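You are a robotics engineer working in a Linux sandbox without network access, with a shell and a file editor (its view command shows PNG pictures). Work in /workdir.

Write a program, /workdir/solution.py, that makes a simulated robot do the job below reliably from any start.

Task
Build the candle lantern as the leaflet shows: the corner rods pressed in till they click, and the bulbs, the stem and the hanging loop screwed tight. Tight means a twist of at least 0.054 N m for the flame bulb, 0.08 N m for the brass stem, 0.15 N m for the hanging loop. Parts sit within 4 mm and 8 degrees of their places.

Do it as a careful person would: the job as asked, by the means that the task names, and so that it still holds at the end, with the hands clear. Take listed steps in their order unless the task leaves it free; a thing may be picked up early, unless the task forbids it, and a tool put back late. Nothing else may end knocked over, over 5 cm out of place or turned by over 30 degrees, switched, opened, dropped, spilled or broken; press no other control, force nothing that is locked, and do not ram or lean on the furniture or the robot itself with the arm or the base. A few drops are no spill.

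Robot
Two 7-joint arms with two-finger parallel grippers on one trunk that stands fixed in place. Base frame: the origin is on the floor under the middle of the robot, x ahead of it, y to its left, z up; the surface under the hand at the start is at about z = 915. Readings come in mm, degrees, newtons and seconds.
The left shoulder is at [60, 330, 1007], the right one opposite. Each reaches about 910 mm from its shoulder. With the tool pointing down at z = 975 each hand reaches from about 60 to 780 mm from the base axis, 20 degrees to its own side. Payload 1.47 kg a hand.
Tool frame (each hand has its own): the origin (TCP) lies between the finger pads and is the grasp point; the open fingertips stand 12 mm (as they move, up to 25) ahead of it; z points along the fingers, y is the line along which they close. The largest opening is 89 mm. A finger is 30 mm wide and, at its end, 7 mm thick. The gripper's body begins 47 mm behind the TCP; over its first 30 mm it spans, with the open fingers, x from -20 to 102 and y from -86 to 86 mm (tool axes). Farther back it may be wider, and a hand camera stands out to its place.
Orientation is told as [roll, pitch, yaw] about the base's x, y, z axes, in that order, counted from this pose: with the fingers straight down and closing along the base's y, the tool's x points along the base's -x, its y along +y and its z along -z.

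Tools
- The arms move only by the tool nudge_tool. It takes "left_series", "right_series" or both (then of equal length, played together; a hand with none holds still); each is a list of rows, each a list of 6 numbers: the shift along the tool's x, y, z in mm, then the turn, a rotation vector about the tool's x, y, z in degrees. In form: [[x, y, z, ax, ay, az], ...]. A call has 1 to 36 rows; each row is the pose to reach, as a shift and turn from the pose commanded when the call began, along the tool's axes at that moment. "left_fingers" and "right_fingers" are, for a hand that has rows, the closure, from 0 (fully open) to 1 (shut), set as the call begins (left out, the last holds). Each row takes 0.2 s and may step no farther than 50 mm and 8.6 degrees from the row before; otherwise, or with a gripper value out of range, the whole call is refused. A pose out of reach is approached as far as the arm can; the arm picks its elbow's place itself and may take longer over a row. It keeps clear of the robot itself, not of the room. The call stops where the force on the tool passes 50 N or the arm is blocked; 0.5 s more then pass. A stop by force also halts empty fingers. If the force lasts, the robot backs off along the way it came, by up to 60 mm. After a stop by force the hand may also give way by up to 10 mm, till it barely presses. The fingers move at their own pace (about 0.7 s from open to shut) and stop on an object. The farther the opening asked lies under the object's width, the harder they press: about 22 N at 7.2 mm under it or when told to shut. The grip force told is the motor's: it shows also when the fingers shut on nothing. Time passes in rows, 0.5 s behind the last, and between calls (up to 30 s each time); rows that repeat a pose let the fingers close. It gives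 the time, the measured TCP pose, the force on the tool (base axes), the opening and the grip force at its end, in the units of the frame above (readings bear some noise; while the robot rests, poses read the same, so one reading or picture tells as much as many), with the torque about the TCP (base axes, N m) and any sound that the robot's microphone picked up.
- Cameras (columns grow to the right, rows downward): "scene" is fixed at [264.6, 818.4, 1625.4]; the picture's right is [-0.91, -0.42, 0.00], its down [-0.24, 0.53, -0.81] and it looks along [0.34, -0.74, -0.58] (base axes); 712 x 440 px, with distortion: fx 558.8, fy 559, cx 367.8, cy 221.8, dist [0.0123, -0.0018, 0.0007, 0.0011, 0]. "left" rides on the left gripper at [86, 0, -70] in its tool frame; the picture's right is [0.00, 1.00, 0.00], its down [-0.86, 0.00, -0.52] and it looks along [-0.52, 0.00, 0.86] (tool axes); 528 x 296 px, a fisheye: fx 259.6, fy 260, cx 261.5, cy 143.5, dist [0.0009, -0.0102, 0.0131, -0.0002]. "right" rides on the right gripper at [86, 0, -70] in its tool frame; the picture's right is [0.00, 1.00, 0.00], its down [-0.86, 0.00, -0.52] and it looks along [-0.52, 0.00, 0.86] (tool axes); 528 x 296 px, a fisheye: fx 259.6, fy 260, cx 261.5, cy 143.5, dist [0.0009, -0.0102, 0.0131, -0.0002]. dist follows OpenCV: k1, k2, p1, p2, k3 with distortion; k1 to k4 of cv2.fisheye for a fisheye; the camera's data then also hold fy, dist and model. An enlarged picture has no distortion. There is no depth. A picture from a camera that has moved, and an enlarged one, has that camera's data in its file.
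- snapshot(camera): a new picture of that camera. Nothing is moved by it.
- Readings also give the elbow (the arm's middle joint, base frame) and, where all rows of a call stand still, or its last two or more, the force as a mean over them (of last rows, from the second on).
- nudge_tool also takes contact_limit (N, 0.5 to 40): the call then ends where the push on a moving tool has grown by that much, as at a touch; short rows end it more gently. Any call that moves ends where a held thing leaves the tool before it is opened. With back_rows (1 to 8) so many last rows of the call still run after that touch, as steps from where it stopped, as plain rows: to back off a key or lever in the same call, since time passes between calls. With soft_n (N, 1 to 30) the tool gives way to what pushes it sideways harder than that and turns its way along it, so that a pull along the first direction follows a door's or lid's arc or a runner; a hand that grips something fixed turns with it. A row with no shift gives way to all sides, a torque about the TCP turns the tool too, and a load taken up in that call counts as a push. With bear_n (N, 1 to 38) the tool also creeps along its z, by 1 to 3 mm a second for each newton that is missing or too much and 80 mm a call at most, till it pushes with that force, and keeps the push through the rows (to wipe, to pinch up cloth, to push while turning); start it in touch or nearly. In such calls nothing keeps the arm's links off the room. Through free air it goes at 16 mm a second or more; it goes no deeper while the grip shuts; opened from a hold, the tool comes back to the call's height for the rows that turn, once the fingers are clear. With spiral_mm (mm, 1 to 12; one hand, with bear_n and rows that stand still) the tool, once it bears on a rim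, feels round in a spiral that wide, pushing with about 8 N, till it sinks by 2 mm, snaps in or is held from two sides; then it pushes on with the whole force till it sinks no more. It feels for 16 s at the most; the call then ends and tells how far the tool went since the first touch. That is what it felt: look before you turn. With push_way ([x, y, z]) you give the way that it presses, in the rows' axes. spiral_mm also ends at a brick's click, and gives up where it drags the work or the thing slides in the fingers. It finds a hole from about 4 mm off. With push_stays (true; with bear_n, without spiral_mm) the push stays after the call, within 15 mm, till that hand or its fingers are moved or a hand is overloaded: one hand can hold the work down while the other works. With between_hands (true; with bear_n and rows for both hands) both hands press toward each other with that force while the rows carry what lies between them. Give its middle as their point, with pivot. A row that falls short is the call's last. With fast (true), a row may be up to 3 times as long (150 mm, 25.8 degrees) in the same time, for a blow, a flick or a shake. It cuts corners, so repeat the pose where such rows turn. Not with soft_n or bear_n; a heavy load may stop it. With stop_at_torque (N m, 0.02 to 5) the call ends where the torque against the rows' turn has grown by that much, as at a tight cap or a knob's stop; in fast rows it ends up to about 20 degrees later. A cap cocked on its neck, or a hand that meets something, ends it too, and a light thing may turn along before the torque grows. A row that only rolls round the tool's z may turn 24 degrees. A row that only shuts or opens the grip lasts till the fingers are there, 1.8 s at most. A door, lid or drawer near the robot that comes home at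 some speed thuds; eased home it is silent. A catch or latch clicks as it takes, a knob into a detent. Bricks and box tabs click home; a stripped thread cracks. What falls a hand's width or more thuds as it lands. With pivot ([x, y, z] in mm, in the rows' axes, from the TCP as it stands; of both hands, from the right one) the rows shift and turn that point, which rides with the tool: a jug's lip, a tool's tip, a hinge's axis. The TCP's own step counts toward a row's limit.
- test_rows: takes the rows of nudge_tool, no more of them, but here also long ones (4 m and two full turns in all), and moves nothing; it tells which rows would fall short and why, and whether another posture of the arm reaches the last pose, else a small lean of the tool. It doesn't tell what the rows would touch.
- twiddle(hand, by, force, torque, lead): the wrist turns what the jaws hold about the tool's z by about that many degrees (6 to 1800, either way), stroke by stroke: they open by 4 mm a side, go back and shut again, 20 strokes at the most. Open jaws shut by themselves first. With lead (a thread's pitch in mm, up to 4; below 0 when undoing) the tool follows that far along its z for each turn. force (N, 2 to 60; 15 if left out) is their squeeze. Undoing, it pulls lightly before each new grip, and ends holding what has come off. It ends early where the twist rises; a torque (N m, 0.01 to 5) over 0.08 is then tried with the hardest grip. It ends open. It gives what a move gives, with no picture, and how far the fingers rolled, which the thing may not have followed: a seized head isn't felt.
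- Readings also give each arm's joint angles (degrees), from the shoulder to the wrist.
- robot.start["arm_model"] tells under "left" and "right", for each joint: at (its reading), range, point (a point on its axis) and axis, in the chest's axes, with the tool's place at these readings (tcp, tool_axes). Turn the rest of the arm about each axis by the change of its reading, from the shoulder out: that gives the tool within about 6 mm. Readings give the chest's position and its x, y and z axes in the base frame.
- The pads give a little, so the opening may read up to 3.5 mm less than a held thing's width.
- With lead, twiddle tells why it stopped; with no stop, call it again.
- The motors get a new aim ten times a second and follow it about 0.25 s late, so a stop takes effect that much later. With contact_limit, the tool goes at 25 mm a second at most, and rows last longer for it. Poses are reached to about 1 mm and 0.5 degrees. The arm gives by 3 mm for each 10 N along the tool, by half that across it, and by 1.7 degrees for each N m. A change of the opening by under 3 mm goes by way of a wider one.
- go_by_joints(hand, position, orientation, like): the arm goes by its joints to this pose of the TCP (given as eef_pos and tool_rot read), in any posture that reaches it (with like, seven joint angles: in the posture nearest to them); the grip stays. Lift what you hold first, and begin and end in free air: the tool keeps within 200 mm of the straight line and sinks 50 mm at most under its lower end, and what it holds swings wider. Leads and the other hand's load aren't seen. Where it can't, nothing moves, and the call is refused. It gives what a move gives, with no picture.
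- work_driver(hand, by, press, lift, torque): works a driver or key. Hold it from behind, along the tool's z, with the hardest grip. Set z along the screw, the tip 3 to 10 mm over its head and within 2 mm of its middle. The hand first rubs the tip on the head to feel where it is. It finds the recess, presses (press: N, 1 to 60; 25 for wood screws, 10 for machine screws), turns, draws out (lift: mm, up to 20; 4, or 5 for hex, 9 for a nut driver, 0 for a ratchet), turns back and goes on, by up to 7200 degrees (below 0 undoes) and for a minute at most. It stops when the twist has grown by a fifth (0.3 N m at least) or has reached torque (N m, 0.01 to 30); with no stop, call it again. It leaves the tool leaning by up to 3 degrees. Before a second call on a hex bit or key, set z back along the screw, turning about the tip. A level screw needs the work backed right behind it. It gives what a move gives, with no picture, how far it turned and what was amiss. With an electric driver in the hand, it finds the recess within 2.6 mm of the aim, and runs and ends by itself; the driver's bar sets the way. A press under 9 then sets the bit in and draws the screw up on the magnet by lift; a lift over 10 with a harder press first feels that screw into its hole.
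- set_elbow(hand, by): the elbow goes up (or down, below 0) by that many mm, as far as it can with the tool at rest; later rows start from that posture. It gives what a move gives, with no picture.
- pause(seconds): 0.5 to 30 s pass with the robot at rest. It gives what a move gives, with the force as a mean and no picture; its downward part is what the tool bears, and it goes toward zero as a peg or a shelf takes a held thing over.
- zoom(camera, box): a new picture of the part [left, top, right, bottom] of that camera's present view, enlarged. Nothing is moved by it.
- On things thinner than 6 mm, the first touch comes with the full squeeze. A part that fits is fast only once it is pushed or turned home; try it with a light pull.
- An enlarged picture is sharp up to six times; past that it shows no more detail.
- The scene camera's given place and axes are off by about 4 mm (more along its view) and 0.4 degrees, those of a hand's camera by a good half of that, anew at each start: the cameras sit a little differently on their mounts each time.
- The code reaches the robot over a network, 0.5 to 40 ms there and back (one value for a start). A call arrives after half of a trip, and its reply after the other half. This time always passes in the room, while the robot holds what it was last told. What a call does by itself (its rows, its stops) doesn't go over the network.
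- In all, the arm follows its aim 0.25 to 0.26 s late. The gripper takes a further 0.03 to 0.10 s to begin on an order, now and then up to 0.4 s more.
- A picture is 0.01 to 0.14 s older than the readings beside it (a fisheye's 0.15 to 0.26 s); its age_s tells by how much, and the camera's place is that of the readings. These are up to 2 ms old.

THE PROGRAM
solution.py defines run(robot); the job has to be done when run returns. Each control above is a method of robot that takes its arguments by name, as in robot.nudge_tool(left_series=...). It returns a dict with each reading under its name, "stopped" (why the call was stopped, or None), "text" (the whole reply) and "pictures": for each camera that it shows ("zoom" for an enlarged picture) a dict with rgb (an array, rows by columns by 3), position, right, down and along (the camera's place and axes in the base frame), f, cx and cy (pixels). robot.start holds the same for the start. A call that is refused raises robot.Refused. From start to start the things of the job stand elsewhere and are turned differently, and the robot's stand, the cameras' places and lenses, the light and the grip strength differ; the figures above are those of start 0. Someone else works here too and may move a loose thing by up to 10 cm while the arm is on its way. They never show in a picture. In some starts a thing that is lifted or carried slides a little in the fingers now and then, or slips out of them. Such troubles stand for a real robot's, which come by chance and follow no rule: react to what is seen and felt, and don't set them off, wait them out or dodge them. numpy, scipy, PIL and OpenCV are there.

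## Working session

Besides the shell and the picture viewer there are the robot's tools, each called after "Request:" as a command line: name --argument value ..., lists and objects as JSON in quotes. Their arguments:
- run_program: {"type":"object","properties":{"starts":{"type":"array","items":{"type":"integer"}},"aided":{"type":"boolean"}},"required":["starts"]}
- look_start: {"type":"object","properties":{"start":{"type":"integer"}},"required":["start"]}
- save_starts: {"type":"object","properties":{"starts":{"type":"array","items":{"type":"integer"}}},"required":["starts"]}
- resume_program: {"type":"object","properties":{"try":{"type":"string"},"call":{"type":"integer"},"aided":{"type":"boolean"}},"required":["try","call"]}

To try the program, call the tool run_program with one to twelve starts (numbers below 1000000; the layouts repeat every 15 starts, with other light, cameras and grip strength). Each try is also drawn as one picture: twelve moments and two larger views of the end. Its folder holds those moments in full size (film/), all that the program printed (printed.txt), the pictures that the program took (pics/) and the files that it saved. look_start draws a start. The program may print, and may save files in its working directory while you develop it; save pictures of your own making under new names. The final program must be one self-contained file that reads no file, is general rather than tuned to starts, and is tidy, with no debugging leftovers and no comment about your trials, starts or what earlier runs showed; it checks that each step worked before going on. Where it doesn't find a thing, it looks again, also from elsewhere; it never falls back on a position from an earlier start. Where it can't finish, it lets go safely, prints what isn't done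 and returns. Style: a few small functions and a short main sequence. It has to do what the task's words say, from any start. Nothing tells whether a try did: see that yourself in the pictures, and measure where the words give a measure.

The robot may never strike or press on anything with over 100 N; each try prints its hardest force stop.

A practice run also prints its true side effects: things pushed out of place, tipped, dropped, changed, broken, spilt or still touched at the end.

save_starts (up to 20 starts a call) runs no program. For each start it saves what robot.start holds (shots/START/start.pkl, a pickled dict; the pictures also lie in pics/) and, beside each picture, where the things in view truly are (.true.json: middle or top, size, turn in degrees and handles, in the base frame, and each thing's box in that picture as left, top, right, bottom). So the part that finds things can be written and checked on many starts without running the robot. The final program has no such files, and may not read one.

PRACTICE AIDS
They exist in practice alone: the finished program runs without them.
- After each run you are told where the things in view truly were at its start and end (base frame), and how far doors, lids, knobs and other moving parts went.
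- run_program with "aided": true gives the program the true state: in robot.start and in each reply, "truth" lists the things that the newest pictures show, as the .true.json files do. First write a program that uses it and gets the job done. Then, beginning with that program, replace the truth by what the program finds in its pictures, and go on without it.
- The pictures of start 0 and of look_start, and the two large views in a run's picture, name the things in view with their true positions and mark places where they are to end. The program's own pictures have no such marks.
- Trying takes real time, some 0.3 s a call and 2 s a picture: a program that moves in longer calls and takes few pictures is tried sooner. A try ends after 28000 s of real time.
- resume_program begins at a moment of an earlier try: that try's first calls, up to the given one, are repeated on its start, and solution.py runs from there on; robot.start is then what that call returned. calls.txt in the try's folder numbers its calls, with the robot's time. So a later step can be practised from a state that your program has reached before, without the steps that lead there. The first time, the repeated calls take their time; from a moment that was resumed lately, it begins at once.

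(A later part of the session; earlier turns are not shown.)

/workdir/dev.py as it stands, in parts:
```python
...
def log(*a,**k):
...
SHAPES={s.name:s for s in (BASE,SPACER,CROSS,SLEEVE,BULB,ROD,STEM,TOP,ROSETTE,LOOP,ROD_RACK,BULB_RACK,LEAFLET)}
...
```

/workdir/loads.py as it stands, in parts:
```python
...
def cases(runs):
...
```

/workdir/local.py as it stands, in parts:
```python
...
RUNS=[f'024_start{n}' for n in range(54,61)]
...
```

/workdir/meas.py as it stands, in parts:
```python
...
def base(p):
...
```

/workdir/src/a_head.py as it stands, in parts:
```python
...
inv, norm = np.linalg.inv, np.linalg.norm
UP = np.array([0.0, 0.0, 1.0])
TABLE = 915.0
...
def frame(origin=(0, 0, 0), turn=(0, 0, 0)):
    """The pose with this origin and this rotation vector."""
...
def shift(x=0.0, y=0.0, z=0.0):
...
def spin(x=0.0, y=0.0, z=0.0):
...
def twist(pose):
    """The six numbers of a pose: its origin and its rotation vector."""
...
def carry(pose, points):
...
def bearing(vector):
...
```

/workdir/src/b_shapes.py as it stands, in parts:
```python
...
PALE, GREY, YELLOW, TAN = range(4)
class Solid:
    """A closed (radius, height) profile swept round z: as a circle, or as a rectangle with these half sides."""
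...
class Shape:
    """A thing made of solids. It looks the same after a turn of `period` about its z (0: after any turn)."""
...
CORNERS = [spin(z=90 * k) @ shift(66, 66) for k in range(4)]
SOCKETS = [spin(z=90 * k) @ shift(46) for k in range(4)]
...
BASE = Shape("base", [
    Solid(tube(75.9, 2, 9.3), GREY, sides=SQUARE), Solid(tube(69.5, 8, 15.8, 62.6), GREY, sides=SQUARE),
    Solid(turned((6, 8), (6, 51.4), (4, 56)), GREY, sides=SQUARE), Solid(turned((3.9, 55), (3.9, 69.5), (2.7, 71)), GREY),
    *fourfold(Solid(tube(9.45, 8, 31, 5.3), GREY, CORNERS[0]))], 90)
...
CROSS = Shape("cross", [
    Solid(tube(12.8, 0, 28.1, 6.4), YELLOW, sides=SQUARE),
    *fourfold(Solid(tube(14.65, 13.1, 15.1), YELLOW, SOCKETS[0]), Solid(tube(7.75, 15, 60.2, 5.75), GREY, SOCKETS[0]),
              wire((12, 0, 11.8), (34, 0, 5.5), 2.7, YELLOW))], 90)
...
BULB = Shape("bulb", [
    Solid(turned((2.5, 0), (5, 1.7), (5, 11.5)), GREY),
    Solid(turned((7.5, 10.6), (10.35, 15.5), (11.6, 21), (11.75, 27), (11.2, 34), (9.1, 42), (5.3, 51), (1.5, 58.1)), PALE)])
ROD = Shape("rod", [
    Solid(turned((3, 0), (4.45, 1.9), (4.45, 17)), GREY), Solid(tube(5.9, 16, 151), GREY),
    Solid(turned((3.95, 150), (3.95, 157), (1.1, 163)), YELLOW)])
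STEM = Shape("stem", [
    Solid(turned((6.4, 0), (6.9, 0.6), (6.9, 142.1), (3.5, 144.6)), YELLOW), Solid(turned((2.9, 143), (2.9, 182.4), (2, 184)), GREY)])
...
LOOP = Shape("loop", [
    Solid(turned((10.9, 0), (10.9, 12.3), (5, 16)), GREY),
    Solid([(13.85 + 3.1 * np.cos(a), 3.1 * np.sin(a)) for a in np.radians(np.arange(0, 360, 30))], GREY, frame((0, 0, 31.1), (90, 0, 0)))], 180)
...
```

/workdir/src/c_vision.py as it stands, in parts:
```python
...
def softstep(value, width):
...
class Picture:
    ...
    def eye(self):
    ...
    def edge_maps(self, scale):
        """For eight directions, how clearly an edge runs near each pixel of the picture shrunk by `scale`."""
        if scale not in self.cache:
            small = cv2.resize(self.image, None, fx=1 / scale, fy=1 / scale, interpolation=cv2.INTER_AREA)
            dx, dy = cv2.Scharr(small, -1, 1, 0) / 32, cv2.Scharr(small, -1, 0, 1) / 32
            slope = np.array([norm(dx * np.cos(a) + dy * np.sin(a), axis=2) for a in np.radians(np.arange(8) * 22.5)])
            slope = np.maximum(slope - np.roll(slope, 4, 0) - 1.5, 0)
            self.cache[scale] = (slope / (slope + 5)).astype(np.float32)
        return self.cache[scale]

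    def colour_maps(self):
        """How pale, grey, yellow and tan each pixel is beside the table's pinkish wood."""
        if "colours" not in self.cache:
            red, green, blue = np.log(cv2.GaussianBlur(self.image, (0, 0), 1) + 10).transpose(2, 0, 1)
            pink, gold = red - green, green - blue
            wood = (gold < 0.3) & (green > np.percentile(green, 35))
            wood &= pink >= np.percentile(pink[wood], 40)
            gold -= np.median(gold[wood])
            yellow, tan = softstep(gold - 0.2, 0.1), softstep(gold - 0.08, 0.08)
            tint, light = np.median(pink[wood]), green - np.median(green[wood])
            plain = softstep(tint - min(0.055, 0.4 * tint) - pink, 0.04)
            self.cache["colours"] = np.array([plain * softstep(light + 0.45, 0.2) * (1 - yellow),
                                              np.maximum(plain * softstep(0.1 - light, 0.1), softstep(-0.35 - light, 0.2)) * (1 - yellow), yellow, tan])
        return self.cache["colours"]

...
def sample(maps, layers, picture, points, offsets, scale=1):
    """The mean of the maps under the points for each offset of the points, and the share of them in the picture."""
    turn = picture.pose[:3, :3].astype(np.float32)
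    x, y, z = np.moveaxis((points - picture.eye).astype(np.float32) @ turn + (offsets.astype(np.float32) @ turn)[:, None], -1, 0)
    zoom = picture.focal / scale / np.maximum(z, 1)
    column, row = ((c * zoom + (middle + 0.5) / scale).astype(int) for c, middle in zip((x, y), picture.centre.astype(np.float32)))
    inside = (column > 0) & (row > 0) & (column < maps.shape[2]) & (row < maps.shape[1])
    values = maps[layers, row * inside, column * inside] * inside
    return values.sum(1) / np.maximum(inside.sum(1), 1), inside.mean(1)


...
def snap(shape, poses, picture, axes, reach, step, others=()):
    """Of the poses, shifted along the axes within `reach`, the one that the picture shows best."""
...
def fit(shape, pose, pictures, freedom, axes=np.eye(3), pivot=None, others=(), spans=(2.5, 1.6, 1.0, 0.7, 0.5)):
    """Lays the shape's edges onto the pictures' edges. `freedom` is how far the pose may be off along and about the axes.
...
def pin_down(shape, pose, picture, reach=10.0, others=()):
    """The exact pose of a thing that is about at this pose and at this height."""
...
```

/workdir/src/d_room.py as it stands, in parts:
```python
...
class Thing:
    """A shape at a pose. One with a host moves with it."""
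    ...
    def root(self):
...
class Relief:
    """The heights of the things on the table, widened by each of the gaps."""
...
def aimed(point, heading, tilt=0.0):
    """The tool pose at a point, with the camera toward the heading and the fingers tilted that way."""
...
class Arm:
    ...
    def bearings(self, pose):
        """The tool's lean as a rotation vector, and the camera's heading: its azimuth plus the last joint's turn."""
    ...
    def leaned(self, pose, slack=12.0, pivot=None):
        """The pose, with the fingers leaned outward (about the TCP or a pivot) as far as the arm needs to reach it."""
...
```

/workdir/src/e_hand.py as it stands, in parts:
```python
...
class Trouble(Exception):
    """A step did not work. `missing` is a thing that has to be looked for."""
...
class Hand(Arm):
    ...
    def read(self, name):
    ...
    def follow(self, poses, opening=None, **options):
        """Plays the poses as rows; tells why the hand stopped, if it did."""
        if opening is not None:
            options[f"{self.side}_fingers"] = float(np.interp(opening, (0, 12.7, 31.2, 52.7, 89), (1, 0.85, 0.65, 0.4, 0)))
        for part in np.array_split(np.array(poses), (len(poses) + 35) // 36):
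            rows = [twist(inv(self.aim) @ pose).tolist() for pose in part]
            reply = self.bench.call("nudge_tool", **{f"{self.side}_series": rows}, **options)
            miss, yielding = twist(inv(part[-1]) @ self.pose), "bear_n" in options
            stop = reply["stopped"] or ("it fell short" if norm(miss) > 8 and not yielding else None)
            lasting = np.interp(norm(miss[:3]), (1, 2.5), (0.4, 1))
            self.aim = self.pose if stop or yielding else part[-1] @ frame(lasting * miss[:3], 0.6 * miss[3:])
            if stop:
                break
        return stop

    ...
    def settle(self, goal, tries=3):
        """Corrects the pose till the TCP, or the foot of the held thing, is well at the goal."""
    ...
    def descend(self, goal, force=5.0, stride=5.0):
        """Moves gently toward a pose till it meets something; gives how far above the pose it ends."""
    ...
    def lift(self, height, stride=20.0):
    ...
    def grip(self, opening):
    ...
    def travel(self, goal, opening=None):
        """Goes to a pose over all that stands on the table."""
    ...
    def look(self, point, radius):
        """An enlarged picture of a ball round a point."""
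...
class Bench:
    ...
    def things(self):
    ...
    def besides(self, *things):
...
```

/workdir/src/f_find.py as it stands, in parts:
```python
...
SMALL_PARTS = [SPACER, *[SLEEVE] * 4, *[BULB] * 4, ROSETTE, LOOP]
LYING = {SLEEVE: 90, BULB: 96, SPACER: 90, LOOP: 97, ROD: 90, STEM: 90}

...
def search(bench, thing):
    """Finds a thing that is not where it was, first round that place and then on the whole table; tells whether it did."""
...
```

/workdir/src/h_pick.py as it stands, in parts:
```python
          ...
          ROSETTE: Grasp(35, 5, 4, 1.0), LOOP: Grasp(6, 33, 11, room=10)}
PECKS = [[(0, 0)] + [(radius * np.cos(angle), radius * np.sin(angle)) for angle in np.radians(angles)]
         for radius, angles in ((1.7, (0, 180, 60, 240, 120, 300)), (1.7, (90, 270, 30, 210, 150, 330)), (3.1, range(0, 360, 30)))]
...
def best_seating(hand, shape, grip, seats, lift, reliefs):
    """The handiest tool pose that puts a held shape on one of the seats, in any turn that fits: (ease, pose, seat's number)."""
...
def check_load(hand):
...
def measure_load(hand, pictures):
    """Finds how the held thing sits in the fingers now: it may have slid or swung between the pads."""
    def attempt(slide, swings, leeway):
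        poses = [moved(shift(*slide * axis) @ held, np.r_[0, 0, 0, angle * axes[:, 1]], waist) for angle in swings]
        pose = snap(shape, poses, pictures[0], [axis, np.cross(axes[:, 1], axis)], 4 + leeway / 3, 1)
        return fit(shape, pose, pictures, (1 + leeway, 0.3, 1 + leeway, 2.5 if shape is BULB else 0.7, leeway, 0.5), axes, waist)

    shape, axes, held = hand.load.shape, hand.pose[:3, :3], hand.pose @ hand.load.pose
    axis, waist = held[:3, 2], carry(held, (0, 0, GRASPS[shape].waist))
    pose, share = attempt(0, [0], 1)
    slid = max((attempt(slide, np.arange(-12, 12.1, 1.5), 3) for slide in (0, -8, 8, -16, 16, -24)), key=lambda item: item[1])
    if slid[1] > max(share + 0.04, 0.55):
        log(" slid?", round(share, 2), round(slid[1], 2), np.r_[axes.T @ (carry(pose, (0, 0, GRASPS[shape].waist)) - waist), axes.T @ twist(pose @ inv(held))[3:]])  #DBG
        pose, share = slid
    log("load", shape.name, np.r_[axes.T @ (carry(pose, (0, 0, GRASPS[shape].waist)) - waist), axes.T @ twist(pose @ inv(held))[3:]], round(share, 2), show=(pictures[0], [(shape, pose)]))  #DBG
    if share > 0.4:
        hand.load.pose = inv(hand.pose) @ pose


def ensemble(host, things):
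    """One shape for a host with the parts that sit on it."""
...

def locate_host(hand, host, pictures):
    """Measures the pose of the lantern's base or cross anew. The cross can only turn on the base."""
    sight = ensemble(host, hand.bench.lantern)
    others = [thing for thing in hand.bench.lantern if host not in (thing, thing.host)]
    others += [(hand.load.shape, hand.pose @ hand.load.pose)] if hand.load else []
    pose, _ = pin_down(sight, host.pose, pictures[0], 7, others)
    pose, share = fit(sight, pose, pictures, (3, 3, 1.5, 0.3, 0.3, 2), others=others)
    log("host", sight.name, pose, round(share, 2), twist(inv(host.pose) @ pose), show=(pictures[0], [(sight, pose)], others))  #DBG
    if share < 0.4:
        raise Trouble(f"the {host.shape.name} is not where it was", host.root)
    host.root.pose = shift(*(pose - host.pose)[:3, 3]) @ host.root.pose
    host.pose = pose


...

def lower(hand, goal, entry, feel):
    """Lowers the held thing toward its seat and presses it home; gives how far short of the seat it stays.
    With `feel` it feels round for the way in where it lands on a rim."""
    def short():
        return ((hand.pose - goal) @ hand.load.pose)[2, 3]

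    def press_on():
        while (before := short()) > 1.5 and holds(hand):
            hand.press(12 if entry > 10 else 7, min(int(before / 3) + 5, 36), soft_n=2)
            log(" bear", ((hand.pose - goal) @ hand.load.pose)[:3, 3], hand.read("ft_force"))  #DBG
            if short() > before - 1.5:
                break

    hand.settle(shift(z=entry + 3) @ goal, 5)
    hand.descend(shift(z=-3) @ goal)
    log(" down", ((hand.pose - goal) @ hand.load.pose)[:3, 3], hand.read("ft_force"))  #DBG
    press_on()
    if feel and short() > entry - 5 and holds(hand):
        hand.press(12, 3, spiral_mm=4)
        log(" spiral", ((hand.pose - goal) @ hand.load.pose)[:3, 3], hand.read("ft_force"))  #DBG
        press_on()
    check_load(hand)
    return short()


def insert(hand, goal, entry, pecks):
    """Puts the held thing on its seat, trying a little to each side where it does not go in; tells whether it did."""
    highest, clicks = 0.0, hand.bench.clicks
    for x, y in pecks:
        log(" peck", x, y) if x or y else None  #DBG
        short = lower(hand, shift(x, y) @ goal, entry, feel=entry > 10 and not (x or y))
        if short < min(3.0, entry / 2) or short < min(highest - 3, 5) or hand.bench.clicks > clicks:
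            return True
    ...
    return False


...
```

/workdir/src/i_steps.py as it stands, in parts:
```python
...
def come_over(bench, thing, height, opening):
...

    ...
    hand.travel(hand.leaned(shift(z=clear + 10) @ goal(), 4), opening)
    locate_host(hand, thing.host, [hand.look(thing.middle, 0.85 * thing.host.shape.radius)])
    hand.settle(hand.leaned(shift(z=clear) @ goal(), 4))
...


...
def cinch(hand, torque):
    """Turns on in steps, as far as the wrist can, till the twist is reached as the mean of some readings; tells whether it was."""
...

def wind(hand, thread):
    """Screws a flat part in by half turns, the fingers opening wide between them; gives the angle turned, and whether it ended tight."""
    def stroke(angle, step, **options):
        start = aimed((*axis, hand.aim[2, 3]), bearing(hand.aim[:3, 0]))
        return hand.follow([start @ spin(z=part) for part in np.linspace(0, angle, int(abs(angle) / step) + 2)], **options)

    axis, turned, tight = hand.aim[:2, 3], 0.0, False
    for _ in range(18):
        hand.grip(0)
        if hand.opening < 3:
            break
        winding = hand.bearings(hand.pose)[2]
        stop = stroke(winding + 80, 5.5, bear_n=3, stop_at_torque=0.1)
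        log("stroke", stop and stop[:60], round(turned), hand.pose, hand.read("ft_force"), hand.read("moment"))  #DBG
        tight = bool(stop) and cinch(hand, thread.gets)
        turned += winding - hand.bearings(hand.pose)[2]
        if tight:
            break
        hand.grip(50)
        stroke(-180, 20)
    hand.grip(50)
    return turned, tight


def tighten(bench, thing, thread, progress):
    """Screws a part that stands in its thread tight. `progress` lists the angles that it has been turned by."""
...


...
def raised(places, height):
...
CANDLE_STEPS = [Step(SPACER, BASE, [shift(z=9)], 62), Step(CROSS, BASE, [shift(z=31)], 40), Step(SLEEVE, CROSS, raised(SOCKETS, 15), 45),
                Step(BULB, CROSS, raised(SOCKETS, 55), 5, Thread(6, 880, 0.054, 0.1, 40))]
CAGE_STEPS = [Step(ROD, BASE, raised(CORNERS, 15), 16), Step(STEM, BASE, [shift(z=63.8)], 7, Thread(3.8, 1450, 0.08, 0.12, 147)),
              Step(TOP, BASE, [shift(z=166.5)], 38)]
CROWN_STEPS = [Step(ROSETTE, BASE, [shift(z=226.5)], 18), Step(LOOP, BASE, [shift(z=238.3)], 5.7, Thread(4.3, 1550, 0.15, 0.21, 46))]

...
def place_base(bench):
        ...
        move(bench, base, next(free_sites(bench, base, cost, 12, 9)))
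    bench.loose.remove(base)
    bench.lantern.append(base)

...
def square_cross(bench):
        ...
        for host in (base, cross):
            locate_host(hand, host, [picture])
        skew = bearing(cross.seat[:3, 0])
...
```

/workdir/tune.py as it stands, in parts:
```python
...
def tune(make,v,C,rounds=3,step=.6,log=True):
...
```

```bash
cd /workdir && cp -r src src_024 && python3 - <<'E'
import re
def sub(f,a,b,n=1):
    s=open(f).read();assert s.count(a)>=1,(f,a);open(f,'w').write(s.replace(a,b) if n==0 else s.replace(a,b,n))
f='src/c_vision.py'
sub(f,'''how clearly an edge runs near each pixel of the picture shrunk by `scale`."""''','''how clearly (0 to 255) an edge runs near each pixel of the picture shrunk by `scale`."""''')
sub(f,"(slope / (slope + 5)).astype(np.float32)","(255 * slope / (slope + 5)).astype(np.uint8)")
sub(f,'''"""How pale, grey, yellow and tan each pixel is beside''','''"""How pale, grey, yellow and tan (0 to 255) each pixel is beside''')
sub(f,'''            self.cache["colours"] = np.array([plain * softstep(light + 0.45, 0.2) * (1 - yellow),
                                              np.maximum(plain * softstep(0.1 - light, 0.1), softstep(-0.35 - light, 0.2)) * (1 - yellow), yellow, tan])
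''','''            pale, grey = plain * softstep(light + 0.45, 0.2), np.maximum(plain * softstep(0.1 - light, 0.1), softstep(-0.35 - light, 0.2))
            self.cache["colours"] = (255 * np.array([pale * (1 - yellow), grey * (1 - yellow), yellow, tan])).astype(np.uint8)
''')
sub(f,"return values.sum(1) / np.maximum(inside.sum(1), 1), inside.mean(1)","return values.sum(1) / 255 / np.maximum(inside.sum(1), 1), inside.mean(1)")
sub(f,'''"""The mean of the maps under''','''"""The mean (0 to 1) of the maps under''')

sub('src/b_shapes.py',"turned((7.5, 10.6), (10.35, 15.5), (11.6, 21), (11.75, 27), (11.2, 34), (9.1, 42), (5.3, 51), (1.5, 58.1))","turned((7.4, 10.6), (10.2, 15.5), (11.4, 21), (11.55, 27), (11.0, 34), (8.95, 42), (5.2, 51), (1.5, 58.1))")

f='src/h_pick.py'
s=open(f).read()
a=s.index('def locate_host');b=s.index('def lower')
s=s[:a]+'''def locate_host(hand, host, point, pictures):
    """Measures the pose of the lantern's base or cross anew, so that it is most exact at a point of that host.
    The cross can only turn on the base."""
    lantern, load = hand.bench.lantern, [(hand.load.shape, hand.pose @ hand.load.pose)] if hand.load else []
    sight, others = ensemble(host, lantern), [thing for thing in lantern if host not in (thing, thing.host)] + load
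    pose, _ = pin_down(sight, host.pose, pictures[0], 7, others)
    pose, share = fit(sight, pose, pictures, (3, 3, 0, 0, 0, 2), others=others)
    if share < 0.4:
        log("no host", sight.name, pose, round(share, 2), show=(pictures[0], [(sight, pose)], others))  #DBG
        raise Trouble(f"the {host.shape.name} is not where it was", host.root)
    near, others = Shape("seat", [solid for solid in sight.solids if norm(solid.edges[:, 0] - point, axis=1).min() < 25]), [(sight, pose), *others]
    exact = snap(near, [pose], pictures[0], np.eye(3)[:2], 3, 0.5, others)
    exact, local = fit(near, exact, pictures[:1], (2, 2, 0, 0, 0, 0), others=others, spans=(1.6, 1.0, 0.7, 0.5))
    log("host", sight.name, pose, round(share, 2), twist(inv(host.pose) @ pose)[[0, 1, 5]], "local", (exact - pose)[:2, 3], round(local, 2), show=(pictures[0], [(near, exact)], others))  #DBG
    pose = exact if local > 0.55 else pose
    host.root.pose = shift(*(pose - host.pose)[:3, 3]) @ host.root.pose
    host.pose = pose


def gauge(hand, rim):
    """Feels how far the held loop is from the camera, which sees it edge-on, by resting it beside its hole on the stem's tip."""
    aside = rim @ shift(y=7) @ inv(hand.load.pose)
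    hand.settle(shift(z=10) @ aside)
    hand.descend(shift(z=-8) @ aside, 3, 3)
    above, ray = ((hand.pose - aside) @ hand.load.pose)[2, 3], (hand.load.pose - hand.camera)[:3, 3]
    log(" gauge", above, hand.read("ft_force"))  #DBG
    if above > -6:
        hand.load.pose = shift(*ray * above / -(hand.pose[2, :3] @ ray)) @ hand.load.pose
    hand.lift(8, 8)


def line_up(hand, host, seats, entry):
    """Carries the held thing over one of the seats on the host and looks at both. Gives the tool pose that seats it, and the seat."""
    bench, shape = hand.bench, hand.load.shape
    reliefs = Relief(bench.besides(host)), Relief([host])
    comfort, goal, number = best_seating(hand, shape, hand.load.pose, [host.pose @ seat for seat in seats], entry + 8, reliefs)
    if comfort <= -1:
        raise Trouble(f"the {shape.name} cannot be brought to its place as it is held")
    turned_seat = inv(host.pose) @ goal @ hand.load.pose
    hand.travel(hand.leaned(shift(z=entry + 22) @ goal, 4))
    check_load(hand)
    held, mouth = hand.pose @ hand.load.pose, carry(turned_seat, (0, 0, entry))
    pictures = [hand.look(carry(held, shape.middle), shape.radius + 12), hand.look(carry(host.pose, mouth), host.shape.radius * 0.85)]
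    if shape in (ROD, STEM):
        pictures.append(hand.look(held[:3, 3], 40))
    measure_load(hand, pictures if shape in (ROD, STEM) else pictures[:1])
    locate_host(hand, host, mouth, pictures[1:] + pictures[:1])
    target = host.pose @ turned_seat
    if not shape.period:
        target = target @ spin(z=bearing((inv(target) @ hand.pose @ hand.load.pose)[:3, 0]))
    if shape is LOOP:
        gauge(hand, target @ shift(z=entry))
    return target @ inv(hand.load.pose), seats[number]


'''+s[b:]
s=s.replace("if short < min(3.0, entry / 2) or","if short < min(3.0, 0.4 * entry) or")
s=s.replace("""PECKS = [[(0, 0)] + [(radius * np.cos(angle), radius * np.sin(angle)) for angle in np.radians(angles)]""","""PECKS = [[(0, 0), *[(radius * np.cos(angle), radius * np.sin(angle)) for angle in np.radians(angles)], (0, 0)]""")
s=s.replace("for slide in (0, -8, 8, -16, 16, -24))","for slide in (0, -8, 8, -16, 16, -24, -32))")
open(f,'w').write(s)

f='src/i_steps.py'
s=open(f).read()
a=s.index('def wind');b=s.index('def tighten')
s=s[:a]+'''def wind(hand, thread):
    """Screws a flat part in by half turns, the fingers opening wide between them; gives the angle turned, and whether it ended tight."""
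    def roll(angle, step, **options):
        return hand.follow([hand.aim @ spin(z=part) for part in np.linspace(0, angle, int(abs(angle) / step) + 2)[1:]], **options)

    start, turned, tight = hand.aim[:3, 3], 0.0, False
    for _ in range(18):
        hand.grip(0)
        if hand.opening < 3:
            break
        winding = hand.bearings(hand.pose)[2]
        stop = roll(winding + 80, 5.5, stop_at_torque=0.1)
        log("stroke", stop and stop[:60], round(turned), hand.pose, hand.read("ft_force"), hand.read("moment"))  #DBG
        tight = bool(stop) and cinch(hand, thread.gets)
        turned += winding - hand.bearings(hand.pose)[2]
        if tight:
            break
        hand.grip(50)
        roll(-180, 20)
        hand.settle(aimed(start - UP * thread.sink * turned / thread.angle, bearing(hand.pose[:3, 0])))
    hand.grip(50)
    return turned, tight


'''+s[b:]
s=s.replace("locate_host(hand, thing.host, [hand.look(thing.middle, 0.85 * thing.host.shape.radius)])","locate_host(hand, thing.host, thing.seat[:3, 3], [hand.look(thing.middle, 0.85 * thing.host.shape.radius)])")
s=s.replace("            locate_host(hand, host, [picture])","            locate_host(hand, host, host.shape.high * UP, [picture])")
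s=s.replace("raised(SOCKETS, 55), 5,","raised(SOCKETS, 55.2), 5,").replace("raised(CORNERS, 15), 16","raised(CORNERS, 14.7), 16").replace("shift(z=166.5)","shift(z=165.8)").replace("shift(z=226.5)","shift(z=226)").replace("[shift(z=238.3)], 5.7,","[shift(z=238)], 5.8,")
s=s.replace("""    bench.loose.remove(base)
    bench.lantern.append(base)""","""    base.pose = frame((*base.pose[:2, 3], TABLE), bearing(base.pose[:3, 0]) * UP)
    bench.loose.remove(base)
    bench.lantern.append(base)""")
open(f,'w').write(s)
E
python3 fs.py 024_start53 2>&1 | cut -c1-330; python3 local.py bulb | awk '{print $0}' | python3 -c "
import sys,re,numpy as np
v=np.array([[float(x) for x in re.search(r'free \[(.*?)\]',l)[1].split()]+[float(re.search(r'\] ([\d.]+) tight',l)[1])] for l in sys.stdin]);print(np.median(v,0),v.std(0))"
```

```text
(528, 528, 3) [(528, 528), (528, 528), (528, 528), (528, 528), (528, 528), (528, 528), (528, 528), (528, 528), (528, 528), (528, 528), (528, 528), (528, 528), (528, 528), (528, 528), (528, 528), (528, 528)]
0 s 168 MB 0
large leaflet 0.48 0.65 <845.7,196.0,0.0 y11.1 l0.0>
large base 0.55 0.78 <623.8,222.3,0.0 y-4.9 l0.0>
large full rod rack 0.61 0.88 <611.3,-86.5,0.0 y-2.3 l0.0>
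large cross 0.46 0.76 <657.1,496.6,0.0 y35.6 l0.0>
large top frame 0.53 0.62 <439.1,512.6,0.0 y-25.5 l0.0>
large bulb rack 0.68 0.8 <421.1,-70.7,0.0 y-0.0 l0.0>
37 s 213 MB 25
small [[spacer 1.68 404 148 0] [rosette 1.58 351 230 0] [loop 1.57 467 85 0] [bulb 1.51 505 -72 0] [bulb 1.5 346 149 0] [sleeve 1.45 299 108 0] [sleeve 1.42 332 -147 0] [bulb 1.4 504 12 0] [sleeve 1.37 486 -173 0] [bulb 1.27 699 -77 0] [bulb 1.27 486 -174 0] [sleeve 1.12 768 1 0] [sleeve 1.09 655 153 90] [rosette 1.08 403 146 0]
10
105 s 342 MB 67
[-0.06  0.03 -0.7   0.96] [1.02537589 0.92675517 0.30811343 0.05360267]
```

```bash
cd /workdir && python3 local.py bulb | cut -c1-90; cat > tb.py <<'E'
import loads
loads.RUNS[:]=[f'024_start{n}' for n in range(54,61)]
from tune import *
def make(a,b,c,d,e,f,g,h,i,j): return Shape("bulb",[Solid(turned((2.5,0+j),(i,1.7+j),(i,11.5)),GREY),Solid(turned((a,10.6),(b,15.5),(c,21),(d,27),(e,34),(f,42),(g,51),(1.5,h)),PALE)])
C=[]
for run,c,s,grip,pics,l in cases(RUNS):
    if s is not BULB: continue
    tool=pics[0].tool;axes=tool[:3,:3];held=tool@grip
    po,sh=fit(BULB,snap(BULB,[held],pics[0],axes.T[:1],3,.5),pics[:1],(2,.3,.05,2.5,.05,.5),axes,carry(held,(0,0,26)))
    if sh>.8: C.append(dict(pose=po,pics=pics[:1],freedom=(2,.3,.02,2.5,.02,.5),axes=axes,held=held))
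print(len(C))
v=tune(make,[7.4,10.2,11.4,11.55,11,8.95,5.2,58.1,5,0],C,2,.2)
sh=make(*v);o=[]
for c in C:
    po,s=fit(sh,c['pose'],c['pics'],(2,.3,2,2.5,1,.5),c['axes'],carry(c['held'],(0,0,26)))
    o.append(np.r_[c['axes'].T@(carry(po,(0,0,26))-carry(c['held'],(0,0,26))),c['axes'].T@twist(po@inv(c['held']))[3:],s])
print(np.median(o,0),np.std(o,0))
E
python3 tb.py
```

```text
54 214 bulb free [-0.68  0.03 -0.75] 0.97 tight [-0.65  0.01 -0.78] 0.97 | local(tool) [-0
54 236 bulb free [ 0.43  0.11 -0.47] 0.97 tight [ 0.48  0.06 -0.52] 0.97 | local(tool) [-1
54 263 bulb free [-1.65  0.45 -0.36] 0.99 tight [-1.39  0.2  -0.65] 0.99 | local(tool) [ 0
54 293 bulb free [-0.46  1.01  0.23] 0.91 tight [ 0.29  0.26 -0.28] 0.92 | local(tool) [ 0
55 210 bulb free [ 0.18 -0.12 -0.68] 0.95 tight [ 0.11 -0.04 -0.6 ] 0.95 | local(tool) [-0
55 234 bulb free [ 0.09  0.8  -0.86] 0.96 tight [ 0.57  0.32 -1.41] 0.97 | local(tool) [-0
55 259 bulb free [-0.24  0.3  -0.46] 0.95 tight [-0.05  0.1  -0.68] 0.95 | local(tool) [1.
55 284 bulb free [0.09 0.16 0.04] 0.93 tight [ 0.22  0.03 -0.04] 0.9 | local(tool) [0.21 0
56 193 bulb free [-0.36  0.32 -0.76] 0.93 tight [-0.11  0.08 -1.03] 0.94 | local(tool) [ 0
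56 219 bulb free [ 0.43  0.06 -0.94] 0.97 tight [ 0.51 -0.01 -1.04] 0.96 | local(tool) [-0
56 246 bulb free [-0.23 -0.13 -0.66] 0.94 tight [-0.28 -0.07 -0.6 ] 0.94 | local(tool) [0.
56 271 bulb free [-0.44 -0.6  -0.7 ] 0.96 tight [-0.81 -0.22 -0.3 ] 0.97 | local(tool) [ 0
57 181 bulb free [ 0.31  0.27 -0.84] 0.98 tight [ 0.51  0.08 -1.05] 0.98 | local(tool) [0.
57 209 bulb free [-0.02  0.01 -0.65] 0.97 tight [-0.02  0.01 -0.66] 0.97 | local(tool) [0.
57 233 bulb free [-0.28  0.01 -0.82] 0.94 tight [-0.23 -0.03 -0.85] 0.94 | local(tool) [ 2
57 277 bulb free [ 1.55 -1.49 -0.74] 0.98 tight [ 0.6  -0.54  0.32] 0.95 | local(tool) [ 0
57 303 bulb free [ 0.29 -0.44 -0.59] 0.99 tight [ 0.   -0.16 -0.34] 0.98 | local(tool) [-0
58 212 bulb free [-0.08 -0.48 -0.81] 0.97 tight [-0.34 -0.22 -0.49] 0.95 | local(tool) [-0
58 239 bulb free [ 0.16  0.83 -0.75] 0.97 tight [ 0.63  0.31 -1.28] 0.97 | local(tool) [-0
58 271 bulb free [-0.48 -0.2  -0.66] 0.98 tight [-0.59 -0.09 -0.54] 0.98 | local(tool) [-0
58 297 bulb free [ 4.79 -3.51  0.17] 0.71 tight [-0.16 -0.15 -0.36] 0.83 | local(tool) [-0
59 176 bulb free [-0.35 -0.44 -0.64] 0.98 tight [-0.6  -0.2  -0.37] 0.98 | local(tool) [0.
59 207 bulb free [-0.41  0.23 -0.97] 0.96 tight [-0.24  0.07 -1.16] 0.97 | local(tool) [-0
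59 231 bulb free [-0.17  0.05 -0.73] 0.96 tight [-0.11 -0.01 -0.79] 0.97 | local(tool) [ 0
59 255 bulb free [-0.06 -2.04 -0.64] 0.95 tight [-1.55 -0.61  0.71] 0.91 | local(tool) [ 0
60 198 bulb free [ 0.07  1.43 -0.74] 0.84 tight [ 0.8   0.56 -0.44] 0.8 | local(tool) [ 0.
60 234 bulb free [ 0.24 -0.17 -0.92] 0.91 tight [ 0.18 -0.1  -0.84] 0.9 | local(tool) [ 0.
60 260 bulb free [-0.3   0.68 -0.56] 0.96 tight [ 0.13  0.26 -0.97] 0.97 | local(tool) [-0
60 289 bulb free [ 0.42 -0.11 -1.12] 0.93 tight [ 0.36 -0.05 -1.04] 0.93 | local(tool) [ 0
25
[ 7.4  10.2  11.4  11.55 11.    8.95  5.2  58.1   5.    0.  ] 0.7711319379018309
[ 7.21 10.15 11.41 11.37 11.05  9.02  5.14 57.8   4.7   0.16] 0.828
[ 7.2  10.16 11.44 11.38 11.05  9.02  5.16 57.88  4.78  0.25] 0.833
[-0.07  0.01  0.01 -0.58  0.03 -0.02  0.95] [0.46 0.06 0.41 0.83 0.25 0.39 0.02]
```

```bash
cd /workdir && python3 - <<'E'
s=open('src/b_shapes.py').read()
s=s.replace("Solid(turned((2.5, 0), (5, 1.7), (5, 11.5)), GREY)","Solid(turned((2.5, 0), (4.8, 1.9), (4.8, 11.5)), GREY)").replace("turned((7.4, 10.6), (10.2, 15.5), (11.4, 21), (11.55, 27), (11.0, 34), (8.95, 42), (5.2, 51), (1.5, 58.1))","turned((7.2, 10.6), (10.15, 15.5), (11.45, 21), (11.4, 27), (11.05, 34), (9, 42), (5.15, 51), (1.5, 57.9))")
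open('src/b_shapes.py','w').write(s)
E
cat > local2.py <<'E'
from loads import *
import dev
from types import SimpleNamespace as NS
RUNS=[f'024_start{n}' for n in range(54,61)]
STEP={s.shape:s for s in CANDLE_STEPS+CAGE_STEPS+CROWN_STEPS}
out={};L=[]
dev.log=lambda *a,**k:L.append(a)
for run,c,sh,grip,pics,l in cases(RUNS):
    st=STEP[sh];things=[(SHAPES[n],q) for n,q in pics[1].z[7] if n in SHAPES]
    k=[i for i,(s,q) in enumerate(things) if s is BASE][0];b0=things[k][1]
    base=Thing(BASE,frame((*b0[:2,3],915),bearing(b0[:3,0])*UP));lant=[base];cross=None
    for s,q in things[k+1:]:
        h=cross if STEP[s].host is CROSS else base
        r=inv(c0 if h is cross else b0)@q
        if s is CROSS: c0=q;r=frame((0,0,31),bearing(r[:3,0])*UP)
        t=Thing(s,h.pose@r,h);lant.append(t)
        if s is CROSS: cross=t
    host=cross if st.host is CROSS else base;tool=pics[0].tool;held=tool@grip
    seat=min(st.seats,key=lambda s:norm((host.pose@s)[:2,3]-held[:2,3]))
    hand=NS(pose=tool,load=Thing(sh,grip),bench=NS(lantern=lant))
    t=time.time()
    try: locate_host(hand,host,carry(seat,(0,0,st.entry)),pics[1:]+pics[:1])
    except Trouble as e: print(run,c,e);continue
    a=L[-1];out.setdefault(sh.name,[]).append([a[3],*(tool[:2,:2].T@a[6]),a[7],time.time()-t])
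for k,v in out.items():
    v=np.array(v);print(k,len(v),'med',np.median(v,0),'min',v.min(0),'max',v.max(0))
E
python3 local2.py
```

```text
spacer 7 med [ 0.7   0.76 -0.05  0.75  0.37] min [ 0.61 -0.1  -0.28  0.61  0.34] max [0.76 1.2  0.04 0.85 0.67]
cross 7 med [0.75 0.   0.   0.   0.42] min [0.65 0.   0.   0.   0.39] max [0.79 0.   0.   0.   0.82]
sleeve 28 med [ 0.73 -0.03  0.05  0.85  0.5 ] min [ 0.62 -0.53 -0.45  0.69  0.37] max [0.84 0.51 0.32 0.95 0.9 ]
bulb 29 med [ 0.69 -0.06 -0.03  0.84  0.59] min [ 0.48 -0.52 -0.67  0.66  0.43] max [0.86 0.34 0.76 0.89 1.31]
rod 29 med [ 0.75  0.05 -0.03  0.87  1.  ] min [ 0.6  -0.18 -0.41  0.72  0.68] max [0.9  0.52 0.5  0.96 1.94]
stem 7 med [0.77 0.11 0.02 0.73 1.41] min [ 0.56 -0.31 -0.56  0.67  1.18] max [0.77 0.45 0.24 0.86 2.05]
top frame 7 med [ 0.7   0.47 -0.29  0.7   1.54] min [ 0.67 -0.21 -0.41  0.6   1.4 ] max [0.79 1.43 0.18 0.83 2.35]
rosette 7 med [ 0.64 -0.03 -0.05  0.68  2.07] min [ 0.55 -0.19 -0.21  0.64  1.75] max [0.73 0.32 0.28 0.8  2.65]
loop 7 med [ 0.56  0.45 -0.15  0.7   1.81] min [ 0.51 -0.98 -0.91  0.62  1.53] max [0.66 1.34 0.57 0.77 2.61]
```

```bash
cd /workdir && sed -i 's/    if share < 0.4:\n        log("no host"/X/' src/h_pick.py && python3 - <<'E'
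s=open('/workdir/src/h_pick.py').read()
s=s.replace('''    if share < 0.4:
        log("no host"''','''    if share < 0.35:
        log("no host"''');open('/workdir/src/h_pick.py','w').write(s)
s=open('/workdir/src/e_hand.py').read()
s=s.replace('norm(miss) > 8 and','norm(miss) > 14 and');open('/workdir/src/e_hand.py','w').write(s)
s=open('/workdir/src/f_find.py').read()
s=s.replace('SPACER: 90, LOOP: 97, ROD','SPACER: 90, ROD');open('/workdir/src/f_find.py','w').write(s)
E
python3 build.py && python3 -c "import solution"; df -h /workdir | tail -1; du -sh runs
```

```text
/dev/vda        252G  3.1G   79G   4% /
1.6G	runs
```

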